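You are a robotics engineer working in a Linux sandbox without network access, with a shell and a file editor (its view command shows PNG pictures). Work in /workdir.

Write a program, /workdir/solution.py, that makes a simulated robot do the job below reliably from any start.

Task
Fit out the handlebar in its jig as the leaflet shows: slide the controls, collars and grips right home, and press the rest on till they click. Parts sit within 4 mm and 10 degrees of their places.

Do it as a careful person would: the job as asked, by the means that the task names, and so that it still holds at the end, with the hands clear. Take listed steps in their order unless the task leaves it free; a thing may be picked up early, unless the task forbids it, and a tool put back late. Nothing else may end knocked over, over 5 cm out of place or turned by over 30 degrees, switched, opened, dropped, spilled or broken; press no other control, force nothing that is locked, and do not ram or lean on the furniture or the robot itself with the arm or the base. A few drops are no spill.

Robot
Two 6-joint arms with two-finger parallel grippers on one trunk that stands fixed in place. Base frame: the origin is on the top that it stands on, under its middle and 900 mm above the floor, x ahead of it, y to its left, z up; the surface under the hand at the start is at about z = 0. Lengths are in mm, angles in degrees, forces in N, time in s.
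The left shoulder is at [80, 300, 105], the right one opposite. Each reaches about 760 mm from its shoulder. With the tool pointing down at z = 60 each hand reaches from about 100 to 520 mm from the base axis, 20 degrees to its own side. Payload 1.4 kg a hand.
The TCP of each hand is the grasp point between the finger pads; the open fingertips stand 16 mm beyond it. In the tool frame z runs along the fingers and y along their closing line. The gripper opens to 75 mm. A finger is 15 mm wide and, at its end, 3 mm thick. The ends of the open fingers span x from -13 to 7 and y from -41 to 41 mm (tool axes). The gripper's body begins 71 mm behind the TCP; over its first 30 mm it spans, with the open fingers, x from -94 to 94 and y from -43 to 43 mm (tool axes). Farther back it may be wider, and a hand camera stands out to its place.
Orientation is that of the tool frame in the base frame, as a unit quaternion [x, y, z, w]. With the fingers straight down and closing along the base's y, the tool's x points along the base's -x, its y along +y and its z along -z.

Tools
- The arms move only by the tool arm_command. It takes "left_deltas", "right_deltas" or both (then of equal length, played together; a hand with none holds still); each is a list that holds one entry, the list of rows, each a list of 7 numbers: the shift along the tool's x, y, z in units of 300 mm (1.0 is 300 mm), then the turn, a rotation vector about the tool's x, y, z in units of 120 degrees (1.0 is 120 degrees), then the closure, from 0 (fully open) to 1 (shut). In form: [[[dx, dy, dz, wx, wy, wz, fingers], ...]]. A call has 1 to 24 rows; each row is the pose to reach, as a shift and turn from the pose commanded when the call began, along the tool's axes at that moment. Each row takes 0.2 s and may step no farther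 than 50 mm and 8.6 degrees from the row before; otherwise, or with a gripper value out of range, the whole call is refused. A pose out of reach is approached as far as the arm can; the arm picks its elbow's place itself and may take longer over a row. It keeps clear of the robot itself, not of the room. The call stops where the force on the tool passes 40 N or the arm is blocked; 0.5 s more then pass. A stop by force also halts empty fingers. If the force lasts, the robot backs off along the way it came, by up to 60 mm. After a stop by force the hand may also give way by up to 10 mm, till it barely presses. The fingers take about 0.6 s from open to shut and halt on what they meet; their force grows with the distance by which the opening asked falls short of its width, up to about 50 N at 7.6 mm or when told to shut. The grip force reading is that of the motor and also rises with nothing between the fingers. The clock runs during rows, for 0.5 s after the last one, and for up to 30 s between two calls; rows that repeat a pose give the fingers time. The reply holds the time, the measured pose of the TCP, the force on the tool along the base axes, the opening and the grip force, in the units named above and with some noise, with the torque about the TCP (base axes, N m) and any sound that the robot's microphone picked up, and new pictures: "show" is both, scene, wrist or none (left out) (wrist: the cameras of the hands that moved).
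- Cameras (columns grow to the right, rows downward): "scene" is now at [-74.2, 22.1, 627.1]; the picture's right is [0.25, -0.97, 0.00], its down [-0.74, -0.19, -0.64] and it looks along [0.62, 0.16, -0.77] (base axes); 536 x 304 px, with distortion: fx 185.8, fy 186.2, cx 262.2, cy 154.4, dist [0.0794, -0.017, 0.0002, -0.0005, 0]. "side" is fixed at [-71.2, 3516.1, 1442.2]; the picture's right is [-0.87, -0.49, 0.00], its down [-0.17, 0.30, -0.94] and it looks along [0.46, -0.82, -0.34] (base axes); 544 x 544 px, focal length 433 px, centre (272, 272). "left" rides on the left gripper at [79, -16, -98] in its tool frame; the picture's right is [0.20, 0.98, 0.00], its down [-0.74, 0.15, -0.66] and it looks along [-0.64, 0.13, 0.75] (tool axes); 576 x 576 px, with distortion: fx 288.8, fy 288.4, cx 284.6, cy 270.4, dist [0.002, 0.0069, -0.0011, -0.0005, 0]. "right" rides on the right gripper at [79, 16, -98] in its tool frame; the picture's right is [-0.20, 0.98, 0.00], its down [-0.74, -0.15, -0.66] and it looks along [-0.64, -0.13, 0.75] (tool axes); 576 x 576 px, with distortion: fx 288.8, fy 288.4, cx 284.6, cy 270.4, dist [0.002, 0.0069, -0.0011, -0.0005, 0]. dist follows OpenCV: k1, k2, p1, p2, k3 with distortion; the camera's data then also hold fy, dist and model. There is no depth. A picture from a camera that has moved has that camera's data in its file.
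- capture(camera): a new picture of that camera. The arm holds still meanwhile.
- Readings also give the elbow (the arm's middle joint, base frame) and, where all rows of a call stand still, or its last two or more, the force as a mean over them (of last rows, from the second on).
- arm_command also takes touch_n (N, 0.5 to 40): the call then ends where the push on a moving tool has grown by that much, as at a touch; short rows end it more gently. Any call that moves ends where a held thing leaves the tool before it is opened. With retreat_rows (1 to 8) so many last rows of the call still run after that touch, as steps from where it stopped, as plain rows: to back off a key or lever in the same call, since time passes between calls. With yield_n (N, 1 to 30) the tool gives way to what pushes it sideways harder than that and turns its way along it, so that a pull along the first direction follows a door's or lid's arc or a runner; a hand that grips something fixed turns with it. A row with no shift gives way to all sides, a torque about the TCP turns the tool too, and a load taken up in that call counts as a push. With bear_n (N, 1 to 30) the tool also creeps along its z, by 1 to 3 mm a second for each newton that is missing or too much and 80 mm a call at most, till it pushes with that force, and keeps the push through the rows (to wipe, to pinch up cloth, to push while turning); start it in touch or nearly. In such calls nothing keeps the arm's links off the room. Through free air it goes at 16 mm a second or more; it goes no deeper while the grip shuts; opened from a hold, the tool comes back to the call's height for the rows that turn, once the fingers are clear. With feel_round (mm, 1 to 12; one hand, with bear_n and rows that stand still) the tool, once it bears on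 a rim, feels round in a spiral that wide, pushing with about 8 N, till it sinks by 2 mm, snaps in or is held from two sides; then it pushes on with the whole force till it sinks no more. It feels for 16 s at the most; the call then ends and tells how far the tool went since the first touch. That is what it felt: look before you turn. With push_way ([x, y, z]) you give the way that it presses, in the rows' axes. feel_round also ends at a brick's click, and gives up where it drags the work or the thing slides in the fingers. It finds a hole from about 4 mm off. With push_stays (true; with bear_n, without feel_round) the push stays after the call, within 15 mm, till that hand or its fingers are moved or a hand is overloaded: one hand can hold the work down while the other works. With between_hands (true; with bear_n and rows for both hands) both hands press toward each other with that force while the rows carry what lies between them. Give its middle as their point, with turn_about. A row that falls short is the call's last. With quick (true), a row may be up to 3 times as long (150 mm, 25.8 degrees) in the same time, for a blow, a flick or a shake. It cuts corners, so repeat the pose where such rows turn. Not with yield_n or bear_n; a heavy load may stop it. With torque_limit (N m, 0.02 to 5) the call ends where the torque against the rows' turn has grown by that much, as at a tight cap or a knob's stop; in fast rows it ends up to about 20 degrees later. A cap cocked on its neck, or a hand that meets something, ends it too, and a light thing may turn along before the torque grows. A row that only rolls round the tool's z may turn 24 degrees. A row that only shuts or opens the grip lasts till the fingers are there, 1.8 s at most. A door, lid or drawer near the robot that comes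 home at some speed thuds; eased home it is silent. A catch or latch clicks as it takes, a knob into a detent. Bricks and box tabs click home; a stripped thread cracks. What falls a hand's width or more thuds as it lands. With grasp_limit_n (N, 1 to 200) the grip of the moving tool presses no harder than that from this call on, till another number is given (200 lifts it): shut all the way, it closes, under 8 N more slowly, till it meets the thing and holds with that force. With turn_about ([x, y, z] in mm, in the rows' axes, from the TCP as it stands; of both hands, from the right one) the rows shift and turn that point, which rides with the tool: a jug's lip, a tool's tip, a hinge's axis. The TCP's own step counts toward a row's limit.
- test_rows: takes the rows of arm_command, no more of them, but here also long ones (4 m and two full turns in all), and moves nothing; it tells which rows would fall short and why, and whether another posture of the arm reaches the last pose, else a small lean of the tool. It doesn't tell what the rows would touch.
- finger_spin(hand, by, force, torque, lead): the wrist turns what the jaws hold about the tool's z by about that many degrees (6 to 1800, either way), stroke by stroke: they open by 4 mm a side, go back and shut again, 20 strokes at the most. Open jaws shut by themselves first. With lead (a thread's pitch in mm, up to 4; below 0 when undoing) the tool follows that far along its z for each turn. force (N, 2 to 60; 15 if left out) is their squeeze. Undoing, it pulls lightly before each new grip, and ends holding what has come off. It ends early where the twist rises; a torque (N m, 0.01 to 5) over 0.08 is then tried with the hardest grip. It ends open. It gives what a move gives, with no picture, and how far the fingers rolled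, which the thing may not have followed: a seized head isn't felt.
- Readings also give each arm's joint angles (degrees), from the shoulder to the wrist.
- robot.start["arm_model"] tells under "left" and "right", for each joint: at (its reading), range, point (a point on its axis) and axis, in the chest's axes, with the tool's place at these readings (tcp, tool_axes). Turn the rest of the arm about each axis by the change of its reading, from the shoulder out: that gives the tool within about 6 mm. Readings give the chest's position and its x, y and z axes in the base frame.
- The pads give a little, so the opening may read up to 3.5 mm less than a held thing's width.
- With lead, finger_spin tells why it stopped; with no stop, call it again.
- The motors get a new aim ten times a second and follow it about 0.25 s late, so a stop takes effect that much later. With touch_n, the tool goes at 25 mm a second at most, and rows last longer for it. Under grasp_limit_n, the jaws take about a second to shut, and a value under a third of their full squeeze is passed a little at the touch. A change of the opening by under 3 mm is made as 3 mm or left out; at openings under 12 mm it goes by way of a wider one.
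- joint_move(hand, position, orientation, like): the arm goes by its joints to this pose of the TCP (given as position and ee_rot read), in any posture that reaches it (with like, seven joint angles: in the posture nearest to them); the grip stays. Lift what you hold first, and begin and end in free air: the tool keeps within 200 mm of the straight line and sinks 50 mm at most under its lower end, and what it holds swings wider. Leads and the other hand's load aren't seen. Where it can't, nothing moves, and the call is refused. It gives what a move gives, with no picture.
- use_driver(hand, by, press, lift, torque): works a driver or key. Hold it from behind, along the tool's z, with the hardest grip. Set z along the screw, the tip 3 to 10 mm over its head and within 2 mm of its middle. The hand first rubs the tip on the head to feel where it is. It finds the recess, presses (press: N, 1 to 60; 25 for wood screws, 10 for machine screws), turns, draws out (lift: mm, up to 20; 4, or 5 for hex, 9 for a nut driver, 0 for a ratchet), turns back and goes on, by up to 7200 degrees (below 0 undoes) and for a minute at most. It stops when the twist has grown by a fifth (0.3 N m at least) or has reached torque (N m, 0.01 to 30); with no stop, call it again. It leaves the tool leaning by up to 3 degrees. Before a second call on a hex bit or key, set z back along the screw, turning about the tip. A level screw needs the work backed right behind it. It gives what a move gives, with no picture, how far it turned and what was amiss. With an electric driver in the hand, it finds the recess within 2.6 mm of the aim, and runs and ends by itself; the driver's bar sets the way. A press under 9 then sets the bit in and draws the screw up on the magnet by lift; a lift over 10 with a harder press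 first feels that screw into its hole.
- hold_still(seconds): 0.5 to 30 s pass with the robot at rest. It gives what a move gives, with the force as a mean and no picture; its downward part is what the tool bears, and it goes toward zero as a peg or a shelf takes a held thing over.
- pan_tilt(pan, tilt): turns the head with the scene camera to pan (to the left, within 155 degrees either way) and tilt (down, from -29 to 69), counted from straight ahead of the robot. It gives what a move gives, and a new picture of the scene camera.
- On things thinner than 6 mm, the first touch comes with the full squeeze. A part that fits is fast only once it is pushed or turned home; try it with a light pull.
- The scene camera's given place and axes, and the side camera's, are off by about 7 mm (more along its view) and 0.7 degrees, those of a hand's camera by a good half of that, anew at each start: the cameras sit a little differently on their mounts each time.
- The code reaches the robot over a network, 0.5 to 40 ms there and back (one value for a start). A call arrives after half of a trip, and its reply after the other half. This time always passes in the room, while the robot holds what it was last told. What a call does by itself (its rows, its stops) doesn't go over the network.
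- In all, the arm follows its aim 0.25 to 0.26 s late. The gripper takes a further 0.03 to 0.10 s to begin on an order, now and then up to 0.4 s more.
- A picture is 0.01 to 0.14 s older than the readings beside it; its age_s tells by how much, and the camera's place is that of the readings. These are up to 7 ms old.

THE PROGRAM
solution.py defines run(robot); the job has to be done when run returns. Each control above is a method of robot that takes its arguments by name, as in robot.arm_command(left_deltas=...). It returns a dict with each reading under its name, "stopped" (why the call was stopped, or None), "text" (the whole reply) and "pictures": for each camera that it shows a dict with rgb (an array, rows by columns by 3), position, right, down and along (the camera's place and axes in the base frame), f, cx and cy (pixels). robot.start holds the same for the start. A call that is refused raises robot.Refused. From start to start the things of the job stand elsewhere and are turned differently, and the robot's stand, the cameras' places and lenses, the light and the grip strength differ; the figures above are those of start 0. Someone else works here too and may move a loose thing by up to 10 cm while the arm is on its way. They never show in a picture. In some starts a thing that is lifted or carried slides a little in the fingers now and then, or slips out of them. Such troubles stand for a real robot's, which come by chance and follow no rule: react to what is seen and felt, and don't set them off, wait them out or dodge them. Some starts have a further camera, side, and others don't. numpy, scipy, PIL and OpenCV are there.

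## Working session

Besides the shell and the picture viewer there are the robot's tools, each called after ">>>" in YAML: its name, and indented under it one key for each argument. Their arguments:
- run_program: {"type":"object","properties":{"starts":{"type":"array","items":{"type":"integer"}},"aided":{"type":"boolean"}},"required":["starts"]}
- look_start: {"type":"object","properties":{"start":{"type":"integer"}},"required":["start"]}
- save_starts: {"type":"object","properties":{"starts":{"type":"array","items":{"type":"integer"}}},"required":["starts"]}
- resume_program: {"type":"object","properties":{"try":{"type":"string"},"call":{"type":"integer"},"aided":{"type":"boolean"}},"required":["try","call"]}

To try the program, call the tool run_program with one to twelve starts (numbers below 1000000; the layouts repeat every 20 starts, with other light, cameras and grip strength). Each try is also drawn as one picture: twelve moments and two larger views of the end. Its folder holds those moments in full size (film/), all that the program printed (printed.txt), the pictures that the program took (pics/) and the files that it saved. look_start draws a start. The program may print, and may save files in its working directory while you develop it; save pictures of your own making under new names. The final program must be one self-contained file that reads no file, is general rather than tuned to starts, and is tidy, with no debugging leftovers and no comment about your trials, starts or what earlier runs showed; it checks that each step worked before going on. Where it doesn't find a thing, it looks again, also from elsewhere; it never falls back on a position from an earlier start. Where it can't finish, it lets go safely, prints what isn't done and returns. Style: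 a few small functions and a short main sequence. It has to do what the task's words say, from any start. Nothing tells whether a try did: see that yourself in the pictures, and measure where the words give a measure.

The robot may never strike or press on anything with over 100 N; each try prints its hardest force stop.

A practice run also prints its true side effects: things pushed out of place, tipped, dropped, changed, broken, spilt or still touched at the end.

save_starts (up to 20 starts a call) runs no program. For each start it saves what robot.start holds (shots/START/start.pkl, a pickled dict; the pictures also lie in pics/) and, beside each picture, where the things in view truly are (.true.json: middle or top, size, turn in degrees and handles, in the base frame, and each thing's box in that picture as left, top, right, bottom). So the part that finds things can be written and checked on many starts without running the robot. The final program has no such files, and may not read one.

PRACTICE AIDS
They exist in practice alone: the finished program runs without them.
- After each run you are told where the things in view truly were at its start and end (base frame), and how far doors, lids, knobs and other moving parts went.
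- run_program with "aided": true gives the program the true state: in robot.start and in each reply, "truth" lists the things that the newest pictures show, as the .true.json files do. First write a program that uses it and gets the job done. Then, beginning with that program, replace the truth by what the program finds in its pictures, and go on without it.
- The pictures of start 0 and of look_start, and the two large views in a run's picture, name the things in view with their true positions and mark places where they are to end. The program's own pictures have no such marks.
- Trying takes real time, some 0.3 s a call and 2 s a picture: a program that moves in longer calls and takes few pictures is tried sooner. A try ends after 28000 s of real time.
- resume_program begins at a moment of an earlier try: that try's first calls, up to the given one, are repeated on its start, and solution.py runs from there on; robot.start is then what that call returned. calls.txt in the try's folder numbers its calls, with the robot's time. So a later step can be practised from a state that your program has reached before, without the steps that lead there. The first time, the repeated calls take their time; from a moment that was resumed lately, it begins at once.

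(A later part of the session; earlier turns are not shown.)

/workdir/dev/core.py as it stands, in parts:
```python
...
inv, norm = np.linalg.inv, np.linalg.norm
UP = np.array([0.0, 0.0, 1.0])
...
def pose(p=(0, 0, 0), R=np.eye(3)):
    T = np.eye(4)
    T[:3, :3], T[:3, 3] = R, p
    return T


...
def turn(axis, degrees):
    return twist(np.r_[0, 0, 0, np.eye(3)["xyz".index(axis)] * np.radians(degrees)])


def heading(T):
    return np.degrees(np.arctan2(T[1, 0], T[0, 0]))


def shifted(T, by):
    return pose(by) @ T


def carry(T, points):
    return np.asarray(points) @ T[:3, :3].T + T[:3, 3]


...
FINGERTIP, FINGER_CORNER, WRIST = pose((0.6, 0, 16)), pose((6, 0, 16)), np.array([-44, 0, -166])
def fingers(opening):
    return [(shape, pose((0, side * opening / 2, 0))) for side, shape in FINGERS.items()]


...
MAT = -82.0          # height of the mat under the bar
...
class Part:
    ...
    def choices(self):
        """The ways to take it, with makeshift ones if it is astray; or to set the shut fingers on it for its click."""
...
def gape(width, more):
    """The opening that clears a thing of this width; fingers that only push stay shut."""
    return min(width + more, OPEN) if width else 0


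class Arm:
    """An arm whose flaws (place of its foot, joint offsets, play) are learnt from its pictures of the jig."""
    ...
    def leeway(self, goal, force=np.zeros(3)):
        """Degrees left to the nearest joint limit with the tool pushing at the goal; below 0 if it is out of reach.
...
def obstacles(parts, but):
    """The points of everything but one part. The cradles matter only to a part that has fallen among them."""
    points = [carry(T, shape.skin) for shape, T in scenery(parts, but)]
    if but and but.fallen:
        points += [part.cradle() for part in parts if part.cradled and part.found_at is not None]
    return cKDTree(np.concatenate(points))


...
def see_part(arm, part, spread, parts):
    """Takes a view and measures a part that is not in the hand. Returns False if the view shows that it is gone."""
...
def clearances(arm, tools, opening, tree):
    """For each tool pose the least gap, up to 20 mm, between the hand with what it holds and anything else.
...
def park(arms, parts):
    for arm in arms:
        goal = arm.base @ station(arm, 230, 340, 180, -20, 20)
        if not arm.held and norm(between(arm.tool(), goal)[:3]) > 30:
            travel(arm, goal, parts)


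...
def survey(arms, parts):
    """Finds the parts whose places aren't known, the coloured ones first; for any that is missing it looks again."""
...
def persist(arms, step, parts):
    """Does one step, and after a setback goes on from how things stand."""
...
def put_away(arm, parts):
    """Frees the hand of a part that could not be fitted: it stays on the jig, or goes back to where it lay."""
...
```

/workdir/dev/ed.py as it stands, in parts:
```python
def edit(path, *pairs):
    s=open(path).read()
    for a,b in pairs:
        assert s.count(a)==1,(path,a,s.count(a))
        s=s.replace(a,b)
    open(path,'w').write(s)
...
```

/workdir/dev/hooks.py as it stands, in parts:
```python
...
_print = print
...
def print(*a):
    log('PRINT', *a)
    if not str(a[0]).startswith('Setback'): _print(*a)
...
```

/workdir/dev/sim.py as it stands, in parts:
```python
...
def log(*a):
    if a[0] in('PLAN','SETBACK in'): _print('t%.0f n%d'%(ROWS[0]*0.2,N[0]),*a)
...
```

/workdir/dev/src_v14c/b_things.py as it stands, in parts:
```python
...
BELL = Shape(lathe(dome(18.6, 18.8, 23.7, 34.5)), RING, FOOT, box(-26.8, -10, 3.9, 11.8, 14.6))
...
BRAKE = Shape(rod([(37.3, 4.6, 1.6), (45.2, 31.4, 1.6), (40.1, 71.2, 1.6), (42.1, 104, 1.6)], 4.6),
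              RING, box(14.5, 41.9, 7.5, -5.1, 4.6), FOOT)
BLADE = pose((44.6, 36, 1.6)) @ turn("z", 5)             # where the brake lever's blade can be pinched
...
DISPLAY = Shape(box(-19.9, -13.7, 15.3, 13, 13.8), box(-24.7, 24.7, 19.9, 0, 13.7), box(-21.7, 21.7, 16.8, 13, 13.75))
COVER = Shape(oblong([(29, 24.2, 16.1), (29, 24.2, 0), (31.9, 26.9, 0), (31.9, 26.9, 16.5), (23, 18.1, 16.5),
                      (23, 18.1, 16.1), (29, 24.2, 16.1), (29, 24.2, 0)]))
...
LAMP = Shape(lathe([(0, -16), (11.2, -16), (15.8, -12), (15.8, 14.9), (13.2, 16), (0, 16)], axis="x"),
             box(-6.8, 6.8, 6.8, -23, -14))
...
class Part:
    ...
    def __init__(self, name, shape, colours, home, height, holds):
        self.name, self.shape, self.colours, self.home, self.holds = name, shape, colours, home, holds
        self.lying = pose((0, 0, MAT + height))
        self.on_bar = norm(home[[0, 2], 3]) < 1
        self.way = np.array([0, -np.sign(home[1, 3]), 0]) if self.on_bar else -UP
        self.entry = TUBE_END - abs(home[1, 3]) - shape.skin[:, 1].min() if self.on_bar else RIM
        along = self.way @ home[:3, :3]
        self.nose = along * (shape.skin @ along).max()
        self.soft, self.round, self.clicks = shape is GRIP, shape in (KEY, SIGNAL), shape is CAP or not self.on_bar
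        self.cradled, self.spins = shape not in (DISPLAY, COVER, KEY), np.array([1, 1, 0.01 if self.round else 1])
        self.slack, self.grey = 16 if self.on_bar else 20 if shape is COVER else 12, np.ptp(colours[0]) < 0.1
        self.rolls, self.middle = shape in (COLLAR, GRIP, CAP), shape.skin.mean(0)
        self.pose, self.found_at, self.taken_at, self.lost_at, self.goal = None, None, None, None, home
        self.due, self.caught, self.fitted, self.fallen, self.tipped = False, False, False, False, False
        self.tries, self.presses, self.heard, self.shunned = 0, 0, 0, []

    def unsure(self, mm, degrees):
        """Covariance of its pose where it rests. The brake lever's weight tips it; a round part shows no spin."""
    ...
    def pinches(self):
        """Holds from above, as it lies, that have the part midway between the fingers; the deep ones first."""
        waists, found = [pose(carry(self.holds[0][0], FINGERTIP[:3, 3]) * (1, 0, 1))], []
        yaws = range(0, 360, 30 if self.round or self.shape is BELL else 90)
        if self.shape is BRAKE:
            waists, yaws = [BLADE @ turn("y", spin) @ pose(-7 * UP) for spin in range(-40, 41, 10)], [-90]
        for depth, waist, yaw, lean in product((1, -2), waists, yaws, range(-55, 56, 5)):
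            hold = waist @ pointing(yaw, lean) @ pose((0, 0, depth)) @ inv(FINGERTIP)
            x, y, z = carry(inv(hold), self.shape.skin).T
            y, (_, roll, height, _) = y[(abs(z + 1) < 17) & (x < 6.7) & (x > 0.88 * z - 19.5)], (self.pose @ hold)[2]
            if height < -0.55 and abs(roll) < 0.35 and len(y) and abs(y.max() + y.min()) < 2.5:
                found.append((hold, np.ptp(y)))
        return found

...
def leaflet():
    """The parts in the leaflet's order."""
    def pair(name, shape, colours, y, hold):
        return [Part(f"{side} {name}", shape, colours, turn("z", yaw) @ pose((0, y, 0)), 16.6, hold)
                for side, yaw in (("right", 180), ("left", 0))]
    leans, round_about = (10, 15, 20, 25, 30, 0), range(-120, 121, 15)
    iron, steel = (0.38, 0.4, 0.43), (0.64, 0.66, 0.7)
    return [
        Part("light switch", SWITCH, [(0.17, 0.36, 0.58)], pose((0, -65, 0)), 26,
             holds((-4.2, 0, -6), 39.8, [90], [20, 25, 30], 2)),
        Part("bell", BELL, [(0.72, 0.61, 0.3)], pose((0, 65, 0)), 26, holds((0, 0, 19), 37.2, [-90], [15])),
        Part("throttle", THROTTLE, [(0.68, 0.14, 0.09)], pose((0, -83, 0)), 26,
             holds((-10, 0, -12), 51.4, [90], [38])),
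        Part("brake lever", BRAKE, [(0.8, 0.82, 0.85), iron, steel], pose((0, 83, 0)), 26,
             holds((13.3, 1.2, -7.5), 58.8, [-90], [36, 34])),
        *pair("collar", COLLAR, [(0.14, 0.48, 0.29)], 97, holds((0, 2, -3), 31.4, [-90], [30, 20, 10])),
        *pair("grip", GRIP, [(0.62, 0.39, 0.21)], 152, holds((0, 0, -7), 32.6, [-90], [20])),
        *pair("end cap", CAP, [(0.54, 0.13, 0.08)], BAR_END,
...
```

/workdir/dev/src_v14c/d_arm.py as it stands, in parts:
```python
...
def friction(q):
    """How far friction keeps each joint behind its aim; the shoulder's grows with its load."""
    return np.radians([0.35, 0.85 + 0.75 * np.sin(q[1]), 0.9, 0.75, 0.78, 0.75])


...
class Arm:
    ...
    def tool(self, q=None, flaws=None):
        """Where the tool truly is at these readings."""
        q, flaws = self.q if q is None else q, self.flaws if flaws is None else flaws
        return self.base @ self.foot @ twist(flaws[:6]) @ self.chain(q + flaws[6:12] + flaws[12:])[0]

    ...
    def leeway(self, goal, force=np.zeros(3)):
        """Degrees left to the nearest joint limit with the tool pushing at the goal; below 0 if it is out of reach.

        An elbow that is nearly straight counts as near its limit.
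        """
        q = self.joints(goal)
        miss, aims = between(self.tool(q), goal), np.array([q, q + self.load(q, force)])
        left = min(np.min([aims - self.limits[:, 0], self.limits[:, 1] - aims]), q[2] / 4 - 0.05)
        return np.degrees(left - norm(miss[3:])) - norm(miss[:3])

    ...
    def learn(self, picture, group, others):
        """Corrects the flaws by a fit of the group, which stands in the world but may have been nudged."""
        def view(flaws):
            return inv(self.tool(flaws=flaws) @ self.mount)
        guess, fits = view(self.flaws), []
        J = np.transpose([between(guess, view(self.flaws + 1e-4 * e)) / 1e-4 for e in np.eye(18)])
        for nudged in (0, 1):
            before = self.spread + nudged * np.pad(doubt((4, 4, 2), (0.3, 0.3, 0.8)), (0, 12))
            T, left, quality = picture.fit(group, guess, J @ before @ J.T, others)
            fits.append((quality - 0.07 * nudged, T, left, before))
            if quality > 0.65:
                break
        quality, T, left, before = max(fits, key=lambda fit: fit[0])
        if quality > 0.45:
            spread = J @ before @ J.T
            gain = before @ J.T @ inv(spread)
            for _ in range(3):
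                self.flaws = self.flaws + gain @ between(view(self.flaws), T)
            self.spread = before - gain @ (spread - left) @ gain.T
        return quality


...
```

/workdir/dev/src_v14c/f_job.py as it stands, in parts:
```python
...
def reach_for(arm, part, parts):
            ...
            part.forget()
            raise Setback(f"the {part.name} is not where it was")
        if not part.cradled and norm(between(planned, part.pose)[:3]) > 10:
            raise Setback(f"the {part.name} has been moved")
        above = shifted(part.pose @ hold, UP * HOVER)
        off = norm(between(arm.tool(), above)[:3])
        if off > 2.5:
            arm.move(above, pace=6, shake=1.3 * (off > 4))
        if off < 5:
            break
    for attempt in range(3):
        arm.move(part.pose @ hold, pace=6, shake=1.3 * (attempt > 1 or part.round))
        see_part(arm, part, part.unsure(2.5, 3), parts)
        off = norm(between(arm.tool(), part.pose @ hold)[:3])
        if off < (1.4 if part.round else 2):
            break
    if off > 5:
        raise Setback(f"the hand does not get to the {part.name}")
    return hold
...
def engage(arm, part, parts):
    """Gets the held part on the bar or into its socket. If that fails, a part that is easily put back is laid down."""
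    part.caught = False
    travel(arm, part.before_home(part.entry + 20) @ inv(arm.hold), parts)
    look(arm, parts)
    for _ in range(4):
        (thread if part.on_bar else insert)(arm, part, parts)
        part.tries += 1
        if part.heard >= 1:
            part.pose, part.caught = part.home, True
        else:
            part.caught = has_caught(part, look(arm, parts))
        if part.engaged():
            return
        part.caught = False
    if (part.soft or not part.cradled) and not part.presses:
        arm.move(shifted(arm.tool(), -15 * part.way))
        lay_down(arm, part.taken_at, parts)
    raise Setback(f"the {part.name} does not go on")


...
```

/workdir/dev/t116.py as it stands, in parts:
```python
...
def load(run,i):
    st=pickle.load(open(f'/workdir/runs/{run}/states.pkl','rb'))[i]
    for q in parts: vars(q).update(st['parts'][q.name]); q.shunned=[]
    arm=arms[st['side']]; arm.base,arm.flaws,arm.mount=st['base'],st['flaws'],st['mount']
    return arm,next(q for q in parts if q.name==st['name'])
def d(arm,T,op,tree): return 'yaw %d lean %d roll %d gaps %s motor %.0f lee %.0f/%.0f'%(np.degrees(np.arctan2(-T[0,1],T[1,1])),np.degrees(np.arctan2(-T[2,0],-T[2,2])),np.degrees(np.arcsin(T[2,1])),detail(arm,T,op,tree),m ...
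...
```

```bash
cd /workdir && export OMP_NUM_THREADS=1 OPENBLAS_NUM_THREADS=1 && cat > dev/t122.py <<'E'
import sys; specs=sys.argv[1:]; sys.argv=['x']; exec(open('/workdir/dev/t116.py').read())
for sp in specs:
    run,i=sp.split(':'); arm,p=load(run,int(i)); tree=obstacles(parts,p)
    print(sp,'up',p.pose[2,:3]*10,'heading %.0f'%heading(p.pose),'blade z over mat',carry(p.pose,np.array([(37.3,4.6,1.6),(45.2,31.4,1.6),(40.1,71.2,1.6),(42.1,104,1.6)]))[:,2]-MAT)
    ch=p.choices(); res=[]
    for k,(h,w) in enumerate(ch):
        T=p.pose@h; G=p.home@h; op=gape(w,p.slack)
        g=min(clearances(arm,[T,shifted(T,UP*32)],op,tree)); e=min(clearances(arm,[G,shifted(G,-p.way*(p.entry+15))],gape(w,8),tree))
        res.append((min(g,e,arm.leeway(T),arm.leeway(G)),k))
    for _,k in sorted(res,reverse=True)[:4]:
        h,w=ch[k]; print('  ',k,'w %.0f'%w,d(arm,p.pose@h,gape(w,p.slack),tree),'|',d(arm,p.home@h,gape(w,8),tree))
E
python dev/t122.py 043_start163:0 043_start164:0 043_start165:0 043_start161:0 043_start162:0 | sed 's/  */ /g; s/\[ /[/g' | cut -c1-200; grep -h "FALLEN brake" runs/043*/log.txt | cut -c1-220
```

```text
043_start163:0 up [-6.1 0.3 7.9] heading 32 blade z over mat [8.2 4.3 8.7 8.5]
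 24 w 9 yaw -55 lean 15 roll 2 gaps [0. -1.2 25.9 72.3] motor 99 lee 30/29 | yaw -85 lean 20 roll 39 gaps [26.2 2.2 29.1 35.1] motor 99 lee 27/32
 25 w 9 yaw -55 lean 20 roll 2 gaps [-0.1 -1.3 26.4 63.3] motor 99 lee 30/29 | yaw -85 lean 25 roll 39 gaps [29.5 1.2 26.2 32.3] motor 99 lee 25/32
 32 w 10 yaw -54 lean 15 roll -7 gaps [-2.1 1.5 42. 73.5] motor 99 lee 28/26 | yaw -85 lean 20 roll 29 gaps [33.5 8.1 35.8 40.6] motor 99 lee 32/30
 26 w 9 yaw -55 lean 25 roll 2 gaps [-0.4 -1.6 27.7 52.6] motor 99 lee 31/29 | yaw -85 lean 29 roll 39 gaps [32.9 1.2 22.8 31.4] motor 99 lee 23/30
043_start164:0 up [-5. -0.3 8.7] heading 5 blade z over mat [8.8 4.1 5.5 3.6]
 41 w 10 yaw -79 lean 19 roll 0 gaps [-1.2 -1.2 33.4 72.4] motor 99 lee 23/23 | yaw -85 lean 20 roll 29 gaps [33.5 8.1 35.8 48. ] motor 99 lee 32/30
 42 w 10 yaw -79 lean 24 roll 0 gaps [-1.4 -1.4 35. 61.4] motor 99 lee 20/20 | yaw -85 lean 25 roll 29 gaps [35.8 7. 32.8 43.6] motor 99 lee 32/31
 43 w 10 yaw -79 lean 29 roll 0 gaps [-2.1 -2.1 31.3 50. ] motor 99 lee 16/16 | yaw -85 lean 29 roll 29 gaps [36.7 6. 29.3 40.9] motor 99 lee 32/31
 49 w 10 yaw -79 lean 14 roll -10 gaps [-3.2 0.4 13.2 83.1] motor 99 lee 19/12 | yaw -85 lean 15 roll 20 gaps [37.2 11.3 38. 60.6] motor 99 lee 29/27
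043_start165:0 up [-5.6 -0.2 8.3] heading 25 blade z over mat [9. 4.1 6.3 4.7]
 32 w 10 yaw -60 lean 18 roll -3 gaps [-1.9 0. 39.1 69.3] motor 99 lee 28/27 | yaw -85 lean 20 roll 29 gaps [33.5 8.1 35.8 42.2] motor 99 lee 32/30
 33 w 10 yaw -60 lean 23 roll -3 gaps [-2.2 -0.3 38.5 58.7] motor 99 lee 28/27 | yaw -85 lean 25 roll 29 gaps [35.8 7. 32.8 38. ] motor 99 lee 33/31
 34 w 10 yaw -60 lean 28 roll -3 gaps [-2.8 -0.9 37.6 47.7] motor 99 lee 29/27 | yaw -85 lean 29 roll 29 gaps [36.7 6. 29.3 35.3] motor 99 lee 31/31
 24 w 9 yaw -60 lean 18 roll 6 gaps [0.3 -2.6 22.8 67. ] motor 99 lee 30/29 | yaw -85 lean 20 roll 39 gaps [26.2 2.2 29.1 37. ] motor 99 lee 27/32
043_start161:0 up [-5.8 3.1 7.6] heading 12 blade z over mat [11.2 14.8 30. 38.9]
 34 w 10 yaw -85 lean 9 roll -5 gaps [5.7 11.2 42.2 82.3] motor 99 lee 26/20 | yaw -85 lean 29 roll 29 gaps [36.7 6. 29.3 32.4] motor 99 lee 31/31
 33 w 10 yaw -85 lean 4 roll -5 gaps [5.4 12.3 40.8 86.5] motor 99 lee 26/21 | yaw -85 lean 25 roll 29 gaps [35.8 7. 32.8 35.9] motor 99 lee 33/31
 10 w 10 yaw -85 lean 9 roll -5 gaps [5.1 10.4 41.9 79.8] motor 99 lee 26/21 | yaw -85 lean 29 roll 29 gaps [37. 5.2 26.6 29.7] motor 99 lee 30/31
 32 w 10 yaw -85 lean 0 roll -5 gaps [5. 13.2 39.3 91.3] motor 99 lee 26/21 | yaw -85 lean 20 roll 29 gaps [33.5 8.1 35.8 41.1] motor 99 lee 32/30
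043_start162:0 up [-5.4 3.1 7.8] heading 15 blade z over mat [11.9 15.8 30.9 39.9]
 33 w 10 yaw -81 lean 4 roll -3 gaps [7.5 12. 41.1 101.6] motor 99 lee 25/19 | yaw -85 lean 25 roll 29 gaps [35.8 7. 32.8 42.6] motor 99 lee 32/31
 32 w 10 yaw -81 lean 0 roll -3 gaps [7. 12.9 39.9 105.7] motor 99 lee 25/19 | yaw -85 lean 20 roll 29 gaps [33.5 8.1 35.8 47. ] motor 99 lee 32/30
 45 w 10 yaw -77 lean 18 roll -12 gaps [6.4 9.6 28.8 86. ] motor 99 lee 16/9 | yaw -85 lean 40 roll 20 gaps [39.2 8.9 27.9 41.5] motor 99 lee 32/30
 46 w 10 yaw -77 lean 23 roll -12 gaps [6.4 8.4 30.8 75.4] motor 99 lee 15/8 | yaw -85 lean 45 roll 20 gaps [39.1 7.1 22.8 43.1] motor 99 lee 32/30
[213] FALLEN brake lever found cpu 82 views 5 place [313.  309.3] tipped True est [313.7 337.1  35.7] tilt 41 yaw 12 | true [([316.0, 340.0, 44.0], [113.0, 69.0, 42.0], -90.0, 39)]
[170] FALLEN brake lever found cpu 82 views 5 place [309.1 308.6] tipped True est [312.4 337.   35.8] tilt 39 yaw 15 | true [([312.0, 339.0, 43.0], [113.0, 69.0, 42.0], -87.0, 38)]
[175] FALLEN brake lever found cpu 83 views 5 place [294.6 317.6] tipped True est [301.2 342.6  34.7] tilt 38 yaw 32 | true [([285.0, 344.0, 29.0], [113.0, 69.0, 42.0], -60.0, 34)]
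[224] FALLEN brake lever found cpu 80 views 5 place [315.8 307.5] tipped True est [329.8 360.4  32.5] tilt 30 yaw 5 | true [([328.0, 361.0, 25.0], [113.0, 69.0, 42.0], -84.0, 28)]
[182] FALLEN brake lever found cpu 82 views 5 place [293.6 316.9] tipped True est [305.2 344.4  33.9] tilt 34 yaw 25 | true [([288.0, 344.0, 27.0], [113.0, 69.0, 42.0], -64.0, 32)]
```

```bash
cd /workdir && cat dev/dw.py; echo ------; cat dev/dx.py; cat mk.sh
```

```text
def truths(part):
    key = part.name.split()[-1]
    return [t for t in LAST['r'].get('truth') or [] if key in t['name'] and (key not in ('grip', 'display') or t['name'].split()[-1] == key) and 'holder' not in t['name']]
def near_truth(part, T):
    sk = carry(T, part.shape.skin); mid = (sk.min(0) + sk.max(0)) / 2
    c = sorted(truths(part), key=lambda t: norm(np.array(t['centre']) - [250, 70, 94] - mid))
    return f"est {mid + [250, 70, 94]} tilt {np.degrees(np.arccos(np.clip(T[2, 2], -1, 1))):.0f} yaw {heading(T):.0f} | true {[(t['centre'], t['size'], t['yaw'], t['tilt']) for t in c[:1]]}"
def timed(name, after):
    f = globals()[name]
    def g(*a, **k):
        t = time.process_time(); out = f(*a, **k); after(time.process_time() - t, out, *a); return out
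    globals()[name] = g
FALLS = []
def after_find(t, out, part, views, place, parts):
    LAST['finding'] = False
    log('FALLEN', part.name, 'found' if out else 'NOT', 'cpu %.0f' % t, 'views', len(views), 'place', place + [250, 70], 'tipped', part.tipped, near_truth(part, part.pose if out else pose((*place, MAT))))
    FALLS.append(dict(name=part.name, place=place, pose=part.pose, truth=truths(part), known={q.name: q.pose for q in parts}, found={q.name: q.found_at for q in parts}, fitted=[q.name for q in parts if q.fitted],
                      views=[(v.call, v.camera, [(SHAPES[id(s)], T) for s, T in v.hand]) for v in views]))
    pickle.dump(FALLS, open('falls.pkl', 'wb'))
wrap('find_fallen', None, lambda *a: LAST.update(finding=True)); timed('find_fallen', after_find)
wrap('search', None, lambda *a: log('>> search'))
STATES = []
def after_plan(t, out, arm, part, parts):
    if part.fallen:
        log('FPLAN', part.name, arm.side, 'cpu %.0f' % t, 'merit %.4f' % out[0], 'rank', out[1], 'of', len(part.holds), 'home' if out[2] is part.home else 'goal %s tilt %.0f' % (out[2][:3, 3] + [250, 70, 94], np.degrees(np.arccos(np.clip(out[2][2, 2], -1, 1)))), 'tipped', part.tipped)
        STATES.append(dict(call=CALL[0], name=part.name, side=arm.side, base=arm.base, flaws=arm.flaws, mount=arm.mount, parts={q.name: {k: v for k, v in vars(q).items() if k in ('pose', 'found_at', 'taken_at', 'due', 'caught', 'fitted', 'fallen', 'tipped')} for q in parts}))
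        pickle.dump(STATES, open('states.pkl', 'wb'))
timed('plan_hold', after_plan)
_vinit = View.__init__
def vinit(s, arm): _vinit(s, arm); s.call = CALL[0]
View.__init__ = vinit
TODO = {}
_follow = Arm.follow
def follow(arm, path, pace, shake=0.0):
    part = arm.held
    if not (part and part.name in TODO): return _follow(arm, path, pace, shake)
    P = np.array([arm.tool(q)[:3, 3] for q in [arm.q] + list(path)]); way = np.cumsum(norm(np.diff(P, axis=0), axis=1))
    if way[-1] < TODO[part.name]:
        TODO[part.name] -= way[-1]
        return _follow(arm, path, pace, shake)
    k = max(2, np.searchsorted(way, TODO.pop(part.name)) + 1)
    _follow(arm, path[:k], np.broadcast_to(pace, len(path))[:k])
    log('DROP', part.name, 'from', (arm.tool() @ arm.hold)[:3, 3] + [250, 70, 94])
    arm.grip(OPEN); arm.stand(); arm.grip(0)
    raise Setback('dropped on purpose')
Arm.follow = follow
EXTRA = ['left collar', 'right collar', 'light switch', 'right signal', 'key', 'left signal', 'lamp', 'display', 'left collar']
def chosen(rng): return ['bell', ['right collar', 'throttle', 'light switch', 'right collar'][rng.integers(4)]]
def experiment(robot):
    rng = np.random.default_rng(which(robot)); parts = leaflet()
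    arms = [Arm(robot, side, parts) for side in ("right", "left")]
    arms[0].other, arms[1].other = arms[::-1]
    survey(arms, parts)
    names = chosen(rng)
    TODO.update({name: rng.uniform(60, 190) for name in names}); log('TODO', TODO)
    for part in parts:
        if part.name not in names: continue
        part.due = True
        try:
            persist(arms, [part], parts); _print('OK', part.name)
        except Setback as e:
            log('SKIP', part.name, e); _print('FAILED', part.name, e)
            for a in arms:
                with suppress(Setback): put_away(a, parts)
    park(arms, parts)
def experiment(robot):
    rng = np.random.default_rng(which(robot))
    TODO.update({'brake lever': rng.uniform(15, 120), ['cover', 'display', 'left grip', 'left end cap', 'right grip'][rng.integers(5)]: rng.uniform(15, 60)}); log('TODO', TODO)
    main(robot)
    r = robot.capture(camera='scene')
    for t in r.get('truth') or []:
        if any(k in t['name'] for k in ('brake', 'board', 'jig', 'leaflet')): log('FINAL', t['name'], t['centre'], t['size'], t['yaw'], t['tilt'])
------
def truths(part):
    key = part.name.split()[-1]
    return [t for t in LAST['r'].get('truth') or [] if key in t['name'] and (key not in ('grip', 'display') or t['name'].split()[-1] == key) and 'holder' not in t['name']]
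def near_truth(part, T):
    sk = carry(T, part.shape.skin); mid = (sk.min(0) + sk.max(0)) / 2
    c = sorted(truths(part), key=lambda t: norm(np.array(t['centre']) - [250, 70, 94] - mid))
    return f"est {mid + [250, 70, 94]} tilt {np.degrees(np.arccos(np.clip(T[2, 2], -1, 1))):.0f} yaw {heading(T):.0f} | true {[(t['centre'], t['size'], t['yaw'], t['tilt']) for t in c[:1]]}"
def timed(name, after):
    f = globals()[name]
    def g(*a, **k):
        t = time.process_time(); out = f(*a, **k); after(time.process_time() - t, out, *a); return out
    globals()[name] = g
FALLS = []
def after_find(t, out, part, views, place, parts):
    LAST['finding'] = False
    log('FALLEN', part.name, 'found' if out else 'NOT', 'cpu %.0f' % t, 'views', len(views), 'place', place + [250, 70], 'tipped', part.tipped, near_truth(part, part.pose if out else pose((*place, MAT))))
    FALLS.append(dict(name=part.name, place=place, pose=part.pose, truth=truths(part), known={q.name: q.pose for q in parts}, found={q.name: q.found_at for q in parts}, fitted=[q.name for q in parts if q.fitted],
                      views=[(v.call, v.camera, [(SHAPES[id(s)], T) for s, T in v.hand]) for v in views]))
    pickle.dump(FALLS, open('falls.pkl', 'wb'))
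wrap('find_fallen', None, lambda *a: LAST.update(finding=True)); timed('find_fallen', after_find)
wrap('search', None, lambda *a: log('>> search'))
STATES = []
def after_plan(t, out, arm, part, parts):
    if part.fallen:
        log('FPLAN', part.name, arm.side, 'cpu %.0f' % t, 'merit %.4f' % out[0], 'rank', out[1], 'of', len(part.holds), 'home' if out[2] is part.home else 'goal %s tilt %.0f' % (out[2][:3, 3] + [250, 70, 94], np.degrees(np.arccos(np.clip(out[2][2, 2], -1, 1)))), 'tipped', part.tipped)
        STATES.append(dict(call=CALL[0], name=part.name, side=arm.side, base=arm.base, flaws=arm.flaws, mount=arm.mount, parts={q.name: {k: v for k, v in vars(q).items() if k in ('pose', 'found_at', 'taken_at', 'due', 'caught', 'fitted', 'fallen', 'tipped')} for q in parts}))
        pickle.dump(STATES, open('states.pkl', 'wb'))
timed('plan_hold', after_plan)
_vinit = View.__init__
def vinit(s, arm): _vinit(s, arm); s.call = CALL[0]
View.__init__ = vinit
TODO = {}
_follow = Arm.follow
def follow(arm, path, pace, shake=0.0):
    part = arm.held
    if not (part and part.name in TODO): return _follow(arm, path, pace, shake)
    P = np.array([arm.tool(q)[:3, 3] for q in [arm.q] + list(path)]); way = np.cumsum(norm(np.diff(P, axis=0), axis=1))
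    if way[-1] < TODO[part.name]:
        TODO[part.name] -= way[-1]
        return _follow(arm, path, pace, shake)
    k = max(2, np.searchsorted(way, TODO.pop(part.name)) + 1)
    _follow(arm, path[:k], np.broadcast_to(pace, len(path))[:k])
    log('DROP', part.name, 'from', (arm.tool() @ arm.hold)[:3, 3] + [250, 70, 94])
    arm.grip(OPEN); arm.stand(); arm.grip(0)
    raise Setback('dropped on purpose')
Arm.follow = follow
EXTRA = ['left collar', 'right collar', 'light switch', 'right signal', 'key', 'left signal', 'lamp', 'display', 'left collar']
def chosen(rng): return ['bell', ['right collar', 'throttle', 'light switch', 'right collar'][rng.integers(4)]]
def experiment(robot):
    rng = np.random.default_rng(which(robot)); parts = leaflet()
    arms = [Arm(robot, side, parts) for side in ("right", "left")]
    arms[0].other, arms[1].other = arms[::-1]
    survey(arms, parts)
    names = chosen(rng)
    TODO.update({name: rng.uniform(60, 190) for name in names}); log('TODO', TODO)
    for part in parts:
        if part.name not in names: continue
        part.due = True
        try:
            persist(arms, [part], parts); _print('OK', part.name)
        except Setback as e:
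            log('SKIP', part.name, e); _print('FAILED', part.name, e)
            for a in arms:
                with suppress(Setback): put_away(a, parts)
    park(arms, parts)
#!/bin/bash
cd /workdir; cat src/[a-g]_*.py > dev/core.py
if [ -n "$1" ]; then cat dev/core.py dev/hooks.py dev/$1.py > solution.py; else cat src/*.py > solution.py; fi
python -m py_compile solution.py
```

```bash
cd /workdir && export OMP_NUM_THREADS=1 OPENBLAS_NUM_THREADS=1 && ./mk.sh full && python dev/sim.py full 0 2>&1 | grep -E "PLAN|SETBACK|sim s|LIMIT" | sed 's/  */ /g' > /tmp/plan_before.txt; cat > /tmp/e.py <<'E'
exec(open('/workdir/dev/ed.py').read())
edit('/workdir/src/b_things.py',
 ("        self.slack, self.grey = 16 if self.on_bar else 20 if shape is COVER else 12, np.ptp(colours[0]) < 0.1\n",
  "        self.slack, self.grey = {DISPLAY: 12, COVER: 20, LAMP: 20}.get(shape, 16), np.ptp(colours[0]) < 0.1\n"),
 ("""        yaws = range(0, 360, 30 if self.round or self.shape is BELL else 90)
        if self.shape is BRAKE:
            waists, yaws = [BLADE @ turn("y", spin) @ pose(-7 * UP) for spin in range(-40, 41, 10)], [-90]
        for depth, waist, yaw, lean in product((1, -2), waists, yaws, range(-55, 56, 5)):
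""","""        depths, yaws = (1, -2), range(0, 360, 30 if self.round or self.shape is BELL else 90)
        if self.shape is BRAKE:
            depths, yaws, waists = (8, 5, 2), [-90], [BLADE @ turn("y", spin) for spin in range(-40, 41, 10)]
        for depth, waist, yaw, lean in product(depths, waists, yaws, range(-55, 56, 5)):
"""),
 ("[90], [20, 25, 30], 2)", "[90], [23, 20, 28], 2)"))
edit('/workdir/src/d_arm.py', ("0.85 + 0.75 * np.sin(q[1])", "0.85 + 0.95 * np.sin(q[1])"), ("q[2] / 4 - 0.05", "q[2] / 4 - 0.08"))
edit('/workdir/src/f_job.py', ("""    for _ in range(3):
        if not see_part(arm, part, part.unsure(7, 10)""", """    for _ in range(4):
        if not see_part(arm, part, part.unsure(7, 10)"""),
 ("""        if off < 5:
            break
    for attempt""", """        if off < 5 and norm((arm.tool() - above)[:2, 3]) < 2.8:
            break
    for attempt"""))
E
python /tmp/e.py && ./mk.sh full && python dev/sim.py full 0 2>&1 | grep -E "PLAN|SETBACK|sim s|LIMIT" | sed 's/  */ /g' > /tmp/plan_after.txt; diff <(cut -d' ' -f3- /tmp/plan_before.txt) <(cut -d' ' -f3- /tmp/plan_after.txt); python dev/t117.py 043_start163:0 043_start164:0 043_start165:0 043_start161:0 043_start162:0 | sed 's/  */ /g; s/\[ /[/g' | cut -c1-150
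```

```text
1c1
< PLAN light switch right t None lean 20 yaw [90, 90] 39.8 merit 0.03 
---
> PLAN light switch right t None lean 23 yaw [90, 90] 39.8 merit 0.04 
16c16
< PLAN left signal left t None lean 30 yaw [-75, -75] 19.2 merit 0.96 
---
> PLAN left signal left t None lean 30 yaw [-75, -75] 19.2 merit 0.77 
043_start163:0 brake lever m 0.0000 rank 0 70 w 58.8 DIRECT t 1
 yaw -58 lean 33 roll -37 gaps [-10.3 27.3 15.1 44. ] motor 99 lee 9/3 
 yaw -90 lean 36 roll 0 gaps [25.4 8.8 42.8 14.7] motor 99 lee 27/25 tip [13.3 1.2 -7.5]
043_start164:0 brake lever m 0.0000 rank 0 99 w 58.8 DIRECT t 1
 yaw -84 lean 37 roll -29 gaps [-8.9 27.5 6.5 43.4] motor 99 lee -5/-11 
 yaw -90 lean 36 roll 0 gaps [25.4 8.8 42.8 22.7] motor 99 lee 26/23 tip [13.3 1.2 -7.5]
043_start165:0 brake lever m 0.0000 rank 0 70 w 58.8 DIRECT t 1
 yaw -65 lean 37 roll -33 gaps [-9.2 23. 13.6 40.6] motor 99 lee 8/1 
 yaw -90 lean 36 roll 0 gaps [25.4 8.8 42.8 16.7] motor 99 lee 27/25 tip [13.3 1.2 -7.5]
043_start161:0 brake lever m 0.0353 rank 53 70 w 9.5 DIRECT t 2
 yaw -85 lean 0 roll -5 gaps [5.6 15.6 39.4 93.2] motor 99 lee 24/21 
 yaw -85 lean 20 roll 29 gaps [36.3 6.2 38.7 43.5] motor 99 lee 30/28 tip [45.6 35.4 -0. ]
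043_start162:0 brake lever m 0.0832 rank 54 70 w 9.4 DIRECT t 2
 yaw -81 lean 4 roll -3 gaps [8. 14.9 41.9 102.8] motor 99 lee 24/18 
 yaw -85 lean 25 roll 29 gaps [38.2 5.3 36.1 43.8] motor 99 lee 31/29 tip [45.6 35.2 0. ]
```

```bash
cd /workdir && export OMP_NUM_THREADS=1 OPENBLAS_NUM_THREADS=1 && python dev/t122.py 043_start163:0 043_start164:0 043_start165:0 043_start161:0 | sed 's/  */ /g; s/\[ /[/g' | cut -c1-200
```

```text
043_start163:0 up [-6.1 0.3 7.9] heading 32 blade z over mat [8.2 4.3 8.7 8.5]
 47 w 9 yaw -55 lean 25 roll 2 gaps [0.4 1.7 28.4 56. ] motor 99 lee 29/27 | yaw -85 lean 29 roll 39 gaps [31.4 1.7 26.2 30.8] motor 99 lee 23/31
 46 w 9 yaw -55 lean 20 roll 2 gaps [0.2 1.9 26.8 66.5] motor 99 lee 28/27 | yaw -85 lean 25 roll 39 gaps [28.9 2.8 29.5 32.9] motor 99 lee 25/31
 49 w 9 yaw -55 lean 35 roll 2 gaps [0.4 0.8 28.1 33.7] motor 99 lee 29/28 | yaw -85 lean 40 roll 39 gaps [32.7 0.9 18.2 32.2] motor 99 lee 20/28
 48 w 9 yaw -55 lean 30 roll 2 gaps [0.6 1.2 30.8 45. ] motor 99 lee 29/28 | yaw -85 lean 34 roll 39 gaps [32.8 0.8 22.4 31. ] motor 99 lee 22/29
043_start164:0 up [-5. -0.3 8.7] heading 5 blade z over mat [8.8 4.1 5.5 3.6]
 74 w 9 yaw -79 lean 29 roll 0 gaps [0.4 0.5 34.7 53.5] motor 99 lee 17/17 | yaw -85 lean 29 roll 29 gaps [36.7 7.8 32.7 41.2] motor 99 lee 31/29
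 75 w 9 yaw -79 lean 34 roll 0 gaps [0.4 0.5 30.7 41.8] motor 99 lee 13/13 | yaw -85 lean 34 roll 29 gaps [36.6 6.6 28.8 39.1] motor 99 lee 31/30
 80 w 10 yaw -79 lean 14 roll -10 gaps [-0.2 0.4 13. 86.1] motor 99 lee 18/11 | yaw -85 lean 15 roll 20 gaps [37. 12. 40.8 63.3] motor 99 lee 27/25
 76 w 9 yaw -79 lean 39 roll 0 gaps [0.1 0.6 26.5 29.9] motor 99 lee 9/9 | yaw -85 lean 40 roll 29 gaps [36.6 5.3 24.5 39.4] motor 99 lee 29/30
043_start165:0 up [-5.6 -0.2 8.3] heading 25 blade z over mat [9. 4.1 6.3 4.7]
 54 w 9 yaw -60 lean 23 roll -3 gaps [0.4 3. 40.9 62. ] motor 99 lee 26/25 | yaw -85 lean 25 roll 29 gaps [34.8 8.8 36.1 39.1] motor 99 lee 31/29
 55 w 9 yaw -60 lean 28 roll -3 gaps [0.4 2.6 39.6 51.1] motor 99 lee 27/25 | yaw -85 lean 29 roll 29 gaps [36.7 7.8 32.7 35.4] motor 99 lee 31/29
 46 w 9 yaw -60 lean 23 roll 6 gaps [0.5 0.5 23.6 60.2] motor 99 lee 29/27 | yaw -85 lean 25 roll 39 gaps [28.9 2.8 29.5 34.6] motor 99 lee 25/31
 53 w 9 yaw -60 lean 18 roll -3 gaps [0.5 3.2 39.9 72.5] motor 99 lee 26/25 | yaw -85 lean 20 roll 29 gaps [32.8 9.4 38.7 44.3] motor 99 lee 30/28
043_start161:0 up [-5.8 3.1 7.6] heading 12 blade z over mat [11.2 14.8 30. 38.9]
 55 w 9 yaw -85 lean 9 roll -5 gaps [6.1 14.6 42.2 83.3] motor 99 lee 24/20 | yaw -85 lean 29 roll 29 gaps [36.7 7.8 32.7 33.1] motor 99 lee 31/30
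 56 w 9 yaw -85 lean 14 roll -5 gaps [6.3 13.8 43.6 79.1] motor 99 lee 24/19 | yaw -85 lean 34 roll 29 gaps [36.6 6.6 28.8 30.4] motor 99 lee 29/30
 54 w 9 yaw -85 lean 4 roll -5 gaps [6. 15.2 40.8 88. ] motor 99 lee 24/20 | yaw -85 lean 25 roll 29 gaps [34.8 8.8 36.1 37.5] motor 99 lee 31/29
 53 w 9 yaw -85 lean 0 roll -5 gaps [5.6 15.6 39.4 93.2] motor 99 lee 24/21 | yaw -85 lean 20 roll 29 gaps [32.8 9.4 38.7 43.5] motor 99 lee 30/28
```

```bash
cd /workdir && export OMP_NUM_THREADS=1 OPENBLAS_NUM_THREADS=1 && cat > dev/t123.py <<'E'
import sys; specs=sys.argv[1:]; sys.argv=['x']; exec(open('/workdir/dev/t116.py').read())
for sp in specs:
  run,i=sp.split(':'); arm,p=load(run,int(i)); tree=obstacles(parts,p)
  for name,B in (('36',pose((44.6,36,1.6))@turn('z',5)),('48',pose((43.1,48,1.6))@turn('z',7.3)),('58',pose((41.8,58,1.6))@turn('z',7.3)),('88',pose((41.1,88,1.6))@turn('z',-3.5))):
    BLADE=B; res=[]
    for k,(h,w) in enumerate(p.choices()):
        T=p.pose@h; G=p.home@h; op=gape(w,p.slack)
        g=min(clearances(arm,[T,shifted(T,UP*32)],op,tree)); e=min(clearances(arm,[G,shifted(G,-p.way*(p.entry+15))],gape(w,8),tree))
        res.append((min(g,e,arm.leeway(T),arm.leeway(G)),k,g,e))
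    m,k,g,e=max(res); h,w=p.choices()[k]; T=p.pose@h
    P=np.concatenate([carry(T@at,sh.skin) for sh,at in fingers(gape(w,p.slack))]); dd,ii=tree.query(P)
    print(sp,name,'best %.1f pick %.1f home %.1f'%(m,g,e),'tip',(h@FINGERTIP)[:3,3],'near',carry(inv(p.found_at),tree.data[ii[dd.argmin()]]),'%.1f'%dd.min(),'low %.1f'%(P[:,2].min()-MAT))
E
python dev/t123.py 043_start163:0 043_start164:0 043_start165:0 | sed 's/  */ /g; s/\[ /[/g' | cut -c1-200
```

```text
043_start163:0 36 best 0.8 pick 0.8 home 2.5 tip [45.8 35.1 0.3] near [33. 65.7 -14.5] 0.4 low 1.7
043_start163:0 48 best 1.3 pick 1.3 home 5.5 tip [44.1 47. 0.2] near [33. 71.4 -5.9] 0.9 low 1.4
043_start163:0 58 best 2.9 pick 2.9 home 5.0 tip [42.8 57. 0.2] near [33. 77.1 -3. ] 3.8 low 2.6
043_start163:0 88 best 5.7 pick 5.7 home 9.7 tip [42.1 87.6 -0.1] near [33. 80. -3.] 16.0 low 4.8
043_start164:0 36 best 0.4 pick 0.4 home 7.8 tip [45.5 35.1 0.1] near [78. 59.7 -10.1] 0.4 low 1.4
043_start164:0 48 best 0.5 pick 0.5 home 5.5 tip [44.1 47. 0.2] near [78.2 86.1 -7.2] 0.3 low 1.5
043_start164:0 58 best 0.7 pick 0.7 home 7.2 tip [42.8 57.3 0. ] near [77.7 92. 0.1] 0.3 low 2.8
043_start164:0 88 best 0.9 pick 0.9 home 9.4 tip [42. 87.4 -0.1] near [74.2 106.7 -8.2] 0.7 low 2.3
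043_start165:0 36 best 0.8 pick 0.8 home 8.8 tip [45.6 35.2 0. ] near [41.6 60. -3. ] 0.4 low 1.1
043_start165:0 48 best 0.6 pick 0.6 home 14.7 tip [43.8 47.7 -0.3] near [33. 77.1 -23.1] 0.4 low 0.0
043_start165:0 58 best 1.1 pick 1.1 home 2.0 tip [43.1 57.3 0.2] near [35. 73.4 -3. ] 0.5 low 1.7
043_start165:0 88 best 3.5 pick 3.5 home 9.7 tip [42.1 87.6 -0.1] near [33. 80. -3.] 11.2 low 2.5
```

```bash
cd /workdir && export OMP_NUM_THREADS=1 OPENBLAS_NUM_THREADS=1 && cat > /tmp/e.py <<'E'
exec(open('/workdir/dev/ed.py').read())
edit('/workdir/src/b_things.py',
 ("""        depths, yaws = (1, -2), range(0, 360, 30 if self.round or self.shape is BELL else 90)
        if self.shape is BRAKE:
            depths, yaws, waists = (8, 5, 2), [-90], [BLADE @ turn("y", spin) for spin in range(-40, 41, 10)]
        for depth, waist, yaw, lean in product(depths, waists, yaws, range(-55, 56, 5)):
""", """        yaws = range(0, 360, 30 if self.round or self.shape is BELL else 90)
        if self.shape is BRAKE:
            waists, yaws = [BLADE @ turn("y", spin) @ pose(-7 * UP) for spin in range(-40, 41, 10)], [-90]
        for depth, waist, yaw, lean in product((1, -2), waists, yaws, range(-55, 56, 5)):
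"""))
E
python /tmp/e.py && diff -r dev/src_v14c src; cat > dev/ds.py <<'E'
def experiment(robot):
    parts = leaflet()
    arms = [Arm(robot, side, parts) for side in ("right", "left")]
    arms[0].other, arms[1].other = arms[::-1]
    survey(arms, parts)
    for part in parts:
        if part.name not in ('light switch', 'key', 'lamp', 'right signal'): continue
        part.due = True
        try:
            persist(arms, [part], parts); _print('OK', part.name)
        except Setback as e:
            log('SKIP', part.name, e); _print('FAILED', part.name, e)
            for a in arms:
                with suppress(Setback): put_away(a, parts)
    park(arms, parts)
E
./mk.sh ds && python dev/sim.py ds 0 2>&1 | tail -9
```

```text
diff -r dev/src_v14c/b_things.py src/b_things.py
97c97
<         self.slack, self.grey = 16 if self.on_bar else 20 if shape is COVER else 12, np.ptp(colours[0]) < 0.1
---
>         self.slack, self.grey = {DISPLAY: 12, COVER: 20, LAMP: 20}.get(shape, 16), np.ptp(colours[0]) < 0.1
242c242
<              holds((-4.2, 0, -6), 39.8, [90], [20, 25, 30], 2)),
---
>              holds((-4.2, 0, -6), 39.8, [90], [23, 20, 28], 2)),
diff -r dev/src_v14c/d_arm.py src/d_arm.py
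21c21
<     return np.radians([0.35, 0.85 + 0.75 * np.sin(q[1]), 0.9, 0.75, 0.78, 0.75])
---
>     return np.radians([0.35, 0.85 + 0.95 * np.sin(q[1]), 0.9, 0.75, 0.78, 0.75])
111c111
<         left = min(np.min([aims - self.limits[:, 0], self.limits[:, 1] - aims]), q[2] / 4 - 0.05)
---
>         left = min(np.min([aims - self.limits[:, 0], self.limits[:, 1] - aims]), q[2] / 4 - 0.08)
diff -r dev/src_v14c/f_job.py src/f_job.py
186c186
<     for _ in range(3):
---
>     for _ in range(4):
196c196
<         if off < 5:
---
>         if off < 5 and norm((arm.tool() - above)[:2, 3]) < 2.8:
t41 n24 PLAN light switch right t None lean 23 yaw [90, 90] 39.8 merit 0.04 
OK light switch
t88 n50 PLAN key right t None lean 10 yaw [75, 75] 13.6 merit 1.14 
OK key
t145 n78 PLAN lamp left t None lean 20 yaw [-90, -90] 32 merit 0.70 
OK lamp
t198 n105 PLAN right signal right t None lean 10 yaw [75, 75] 19.2 merit 1.34 
OK right signal
sim s 254.4 calls 133 cpu 11.491243600845337
```

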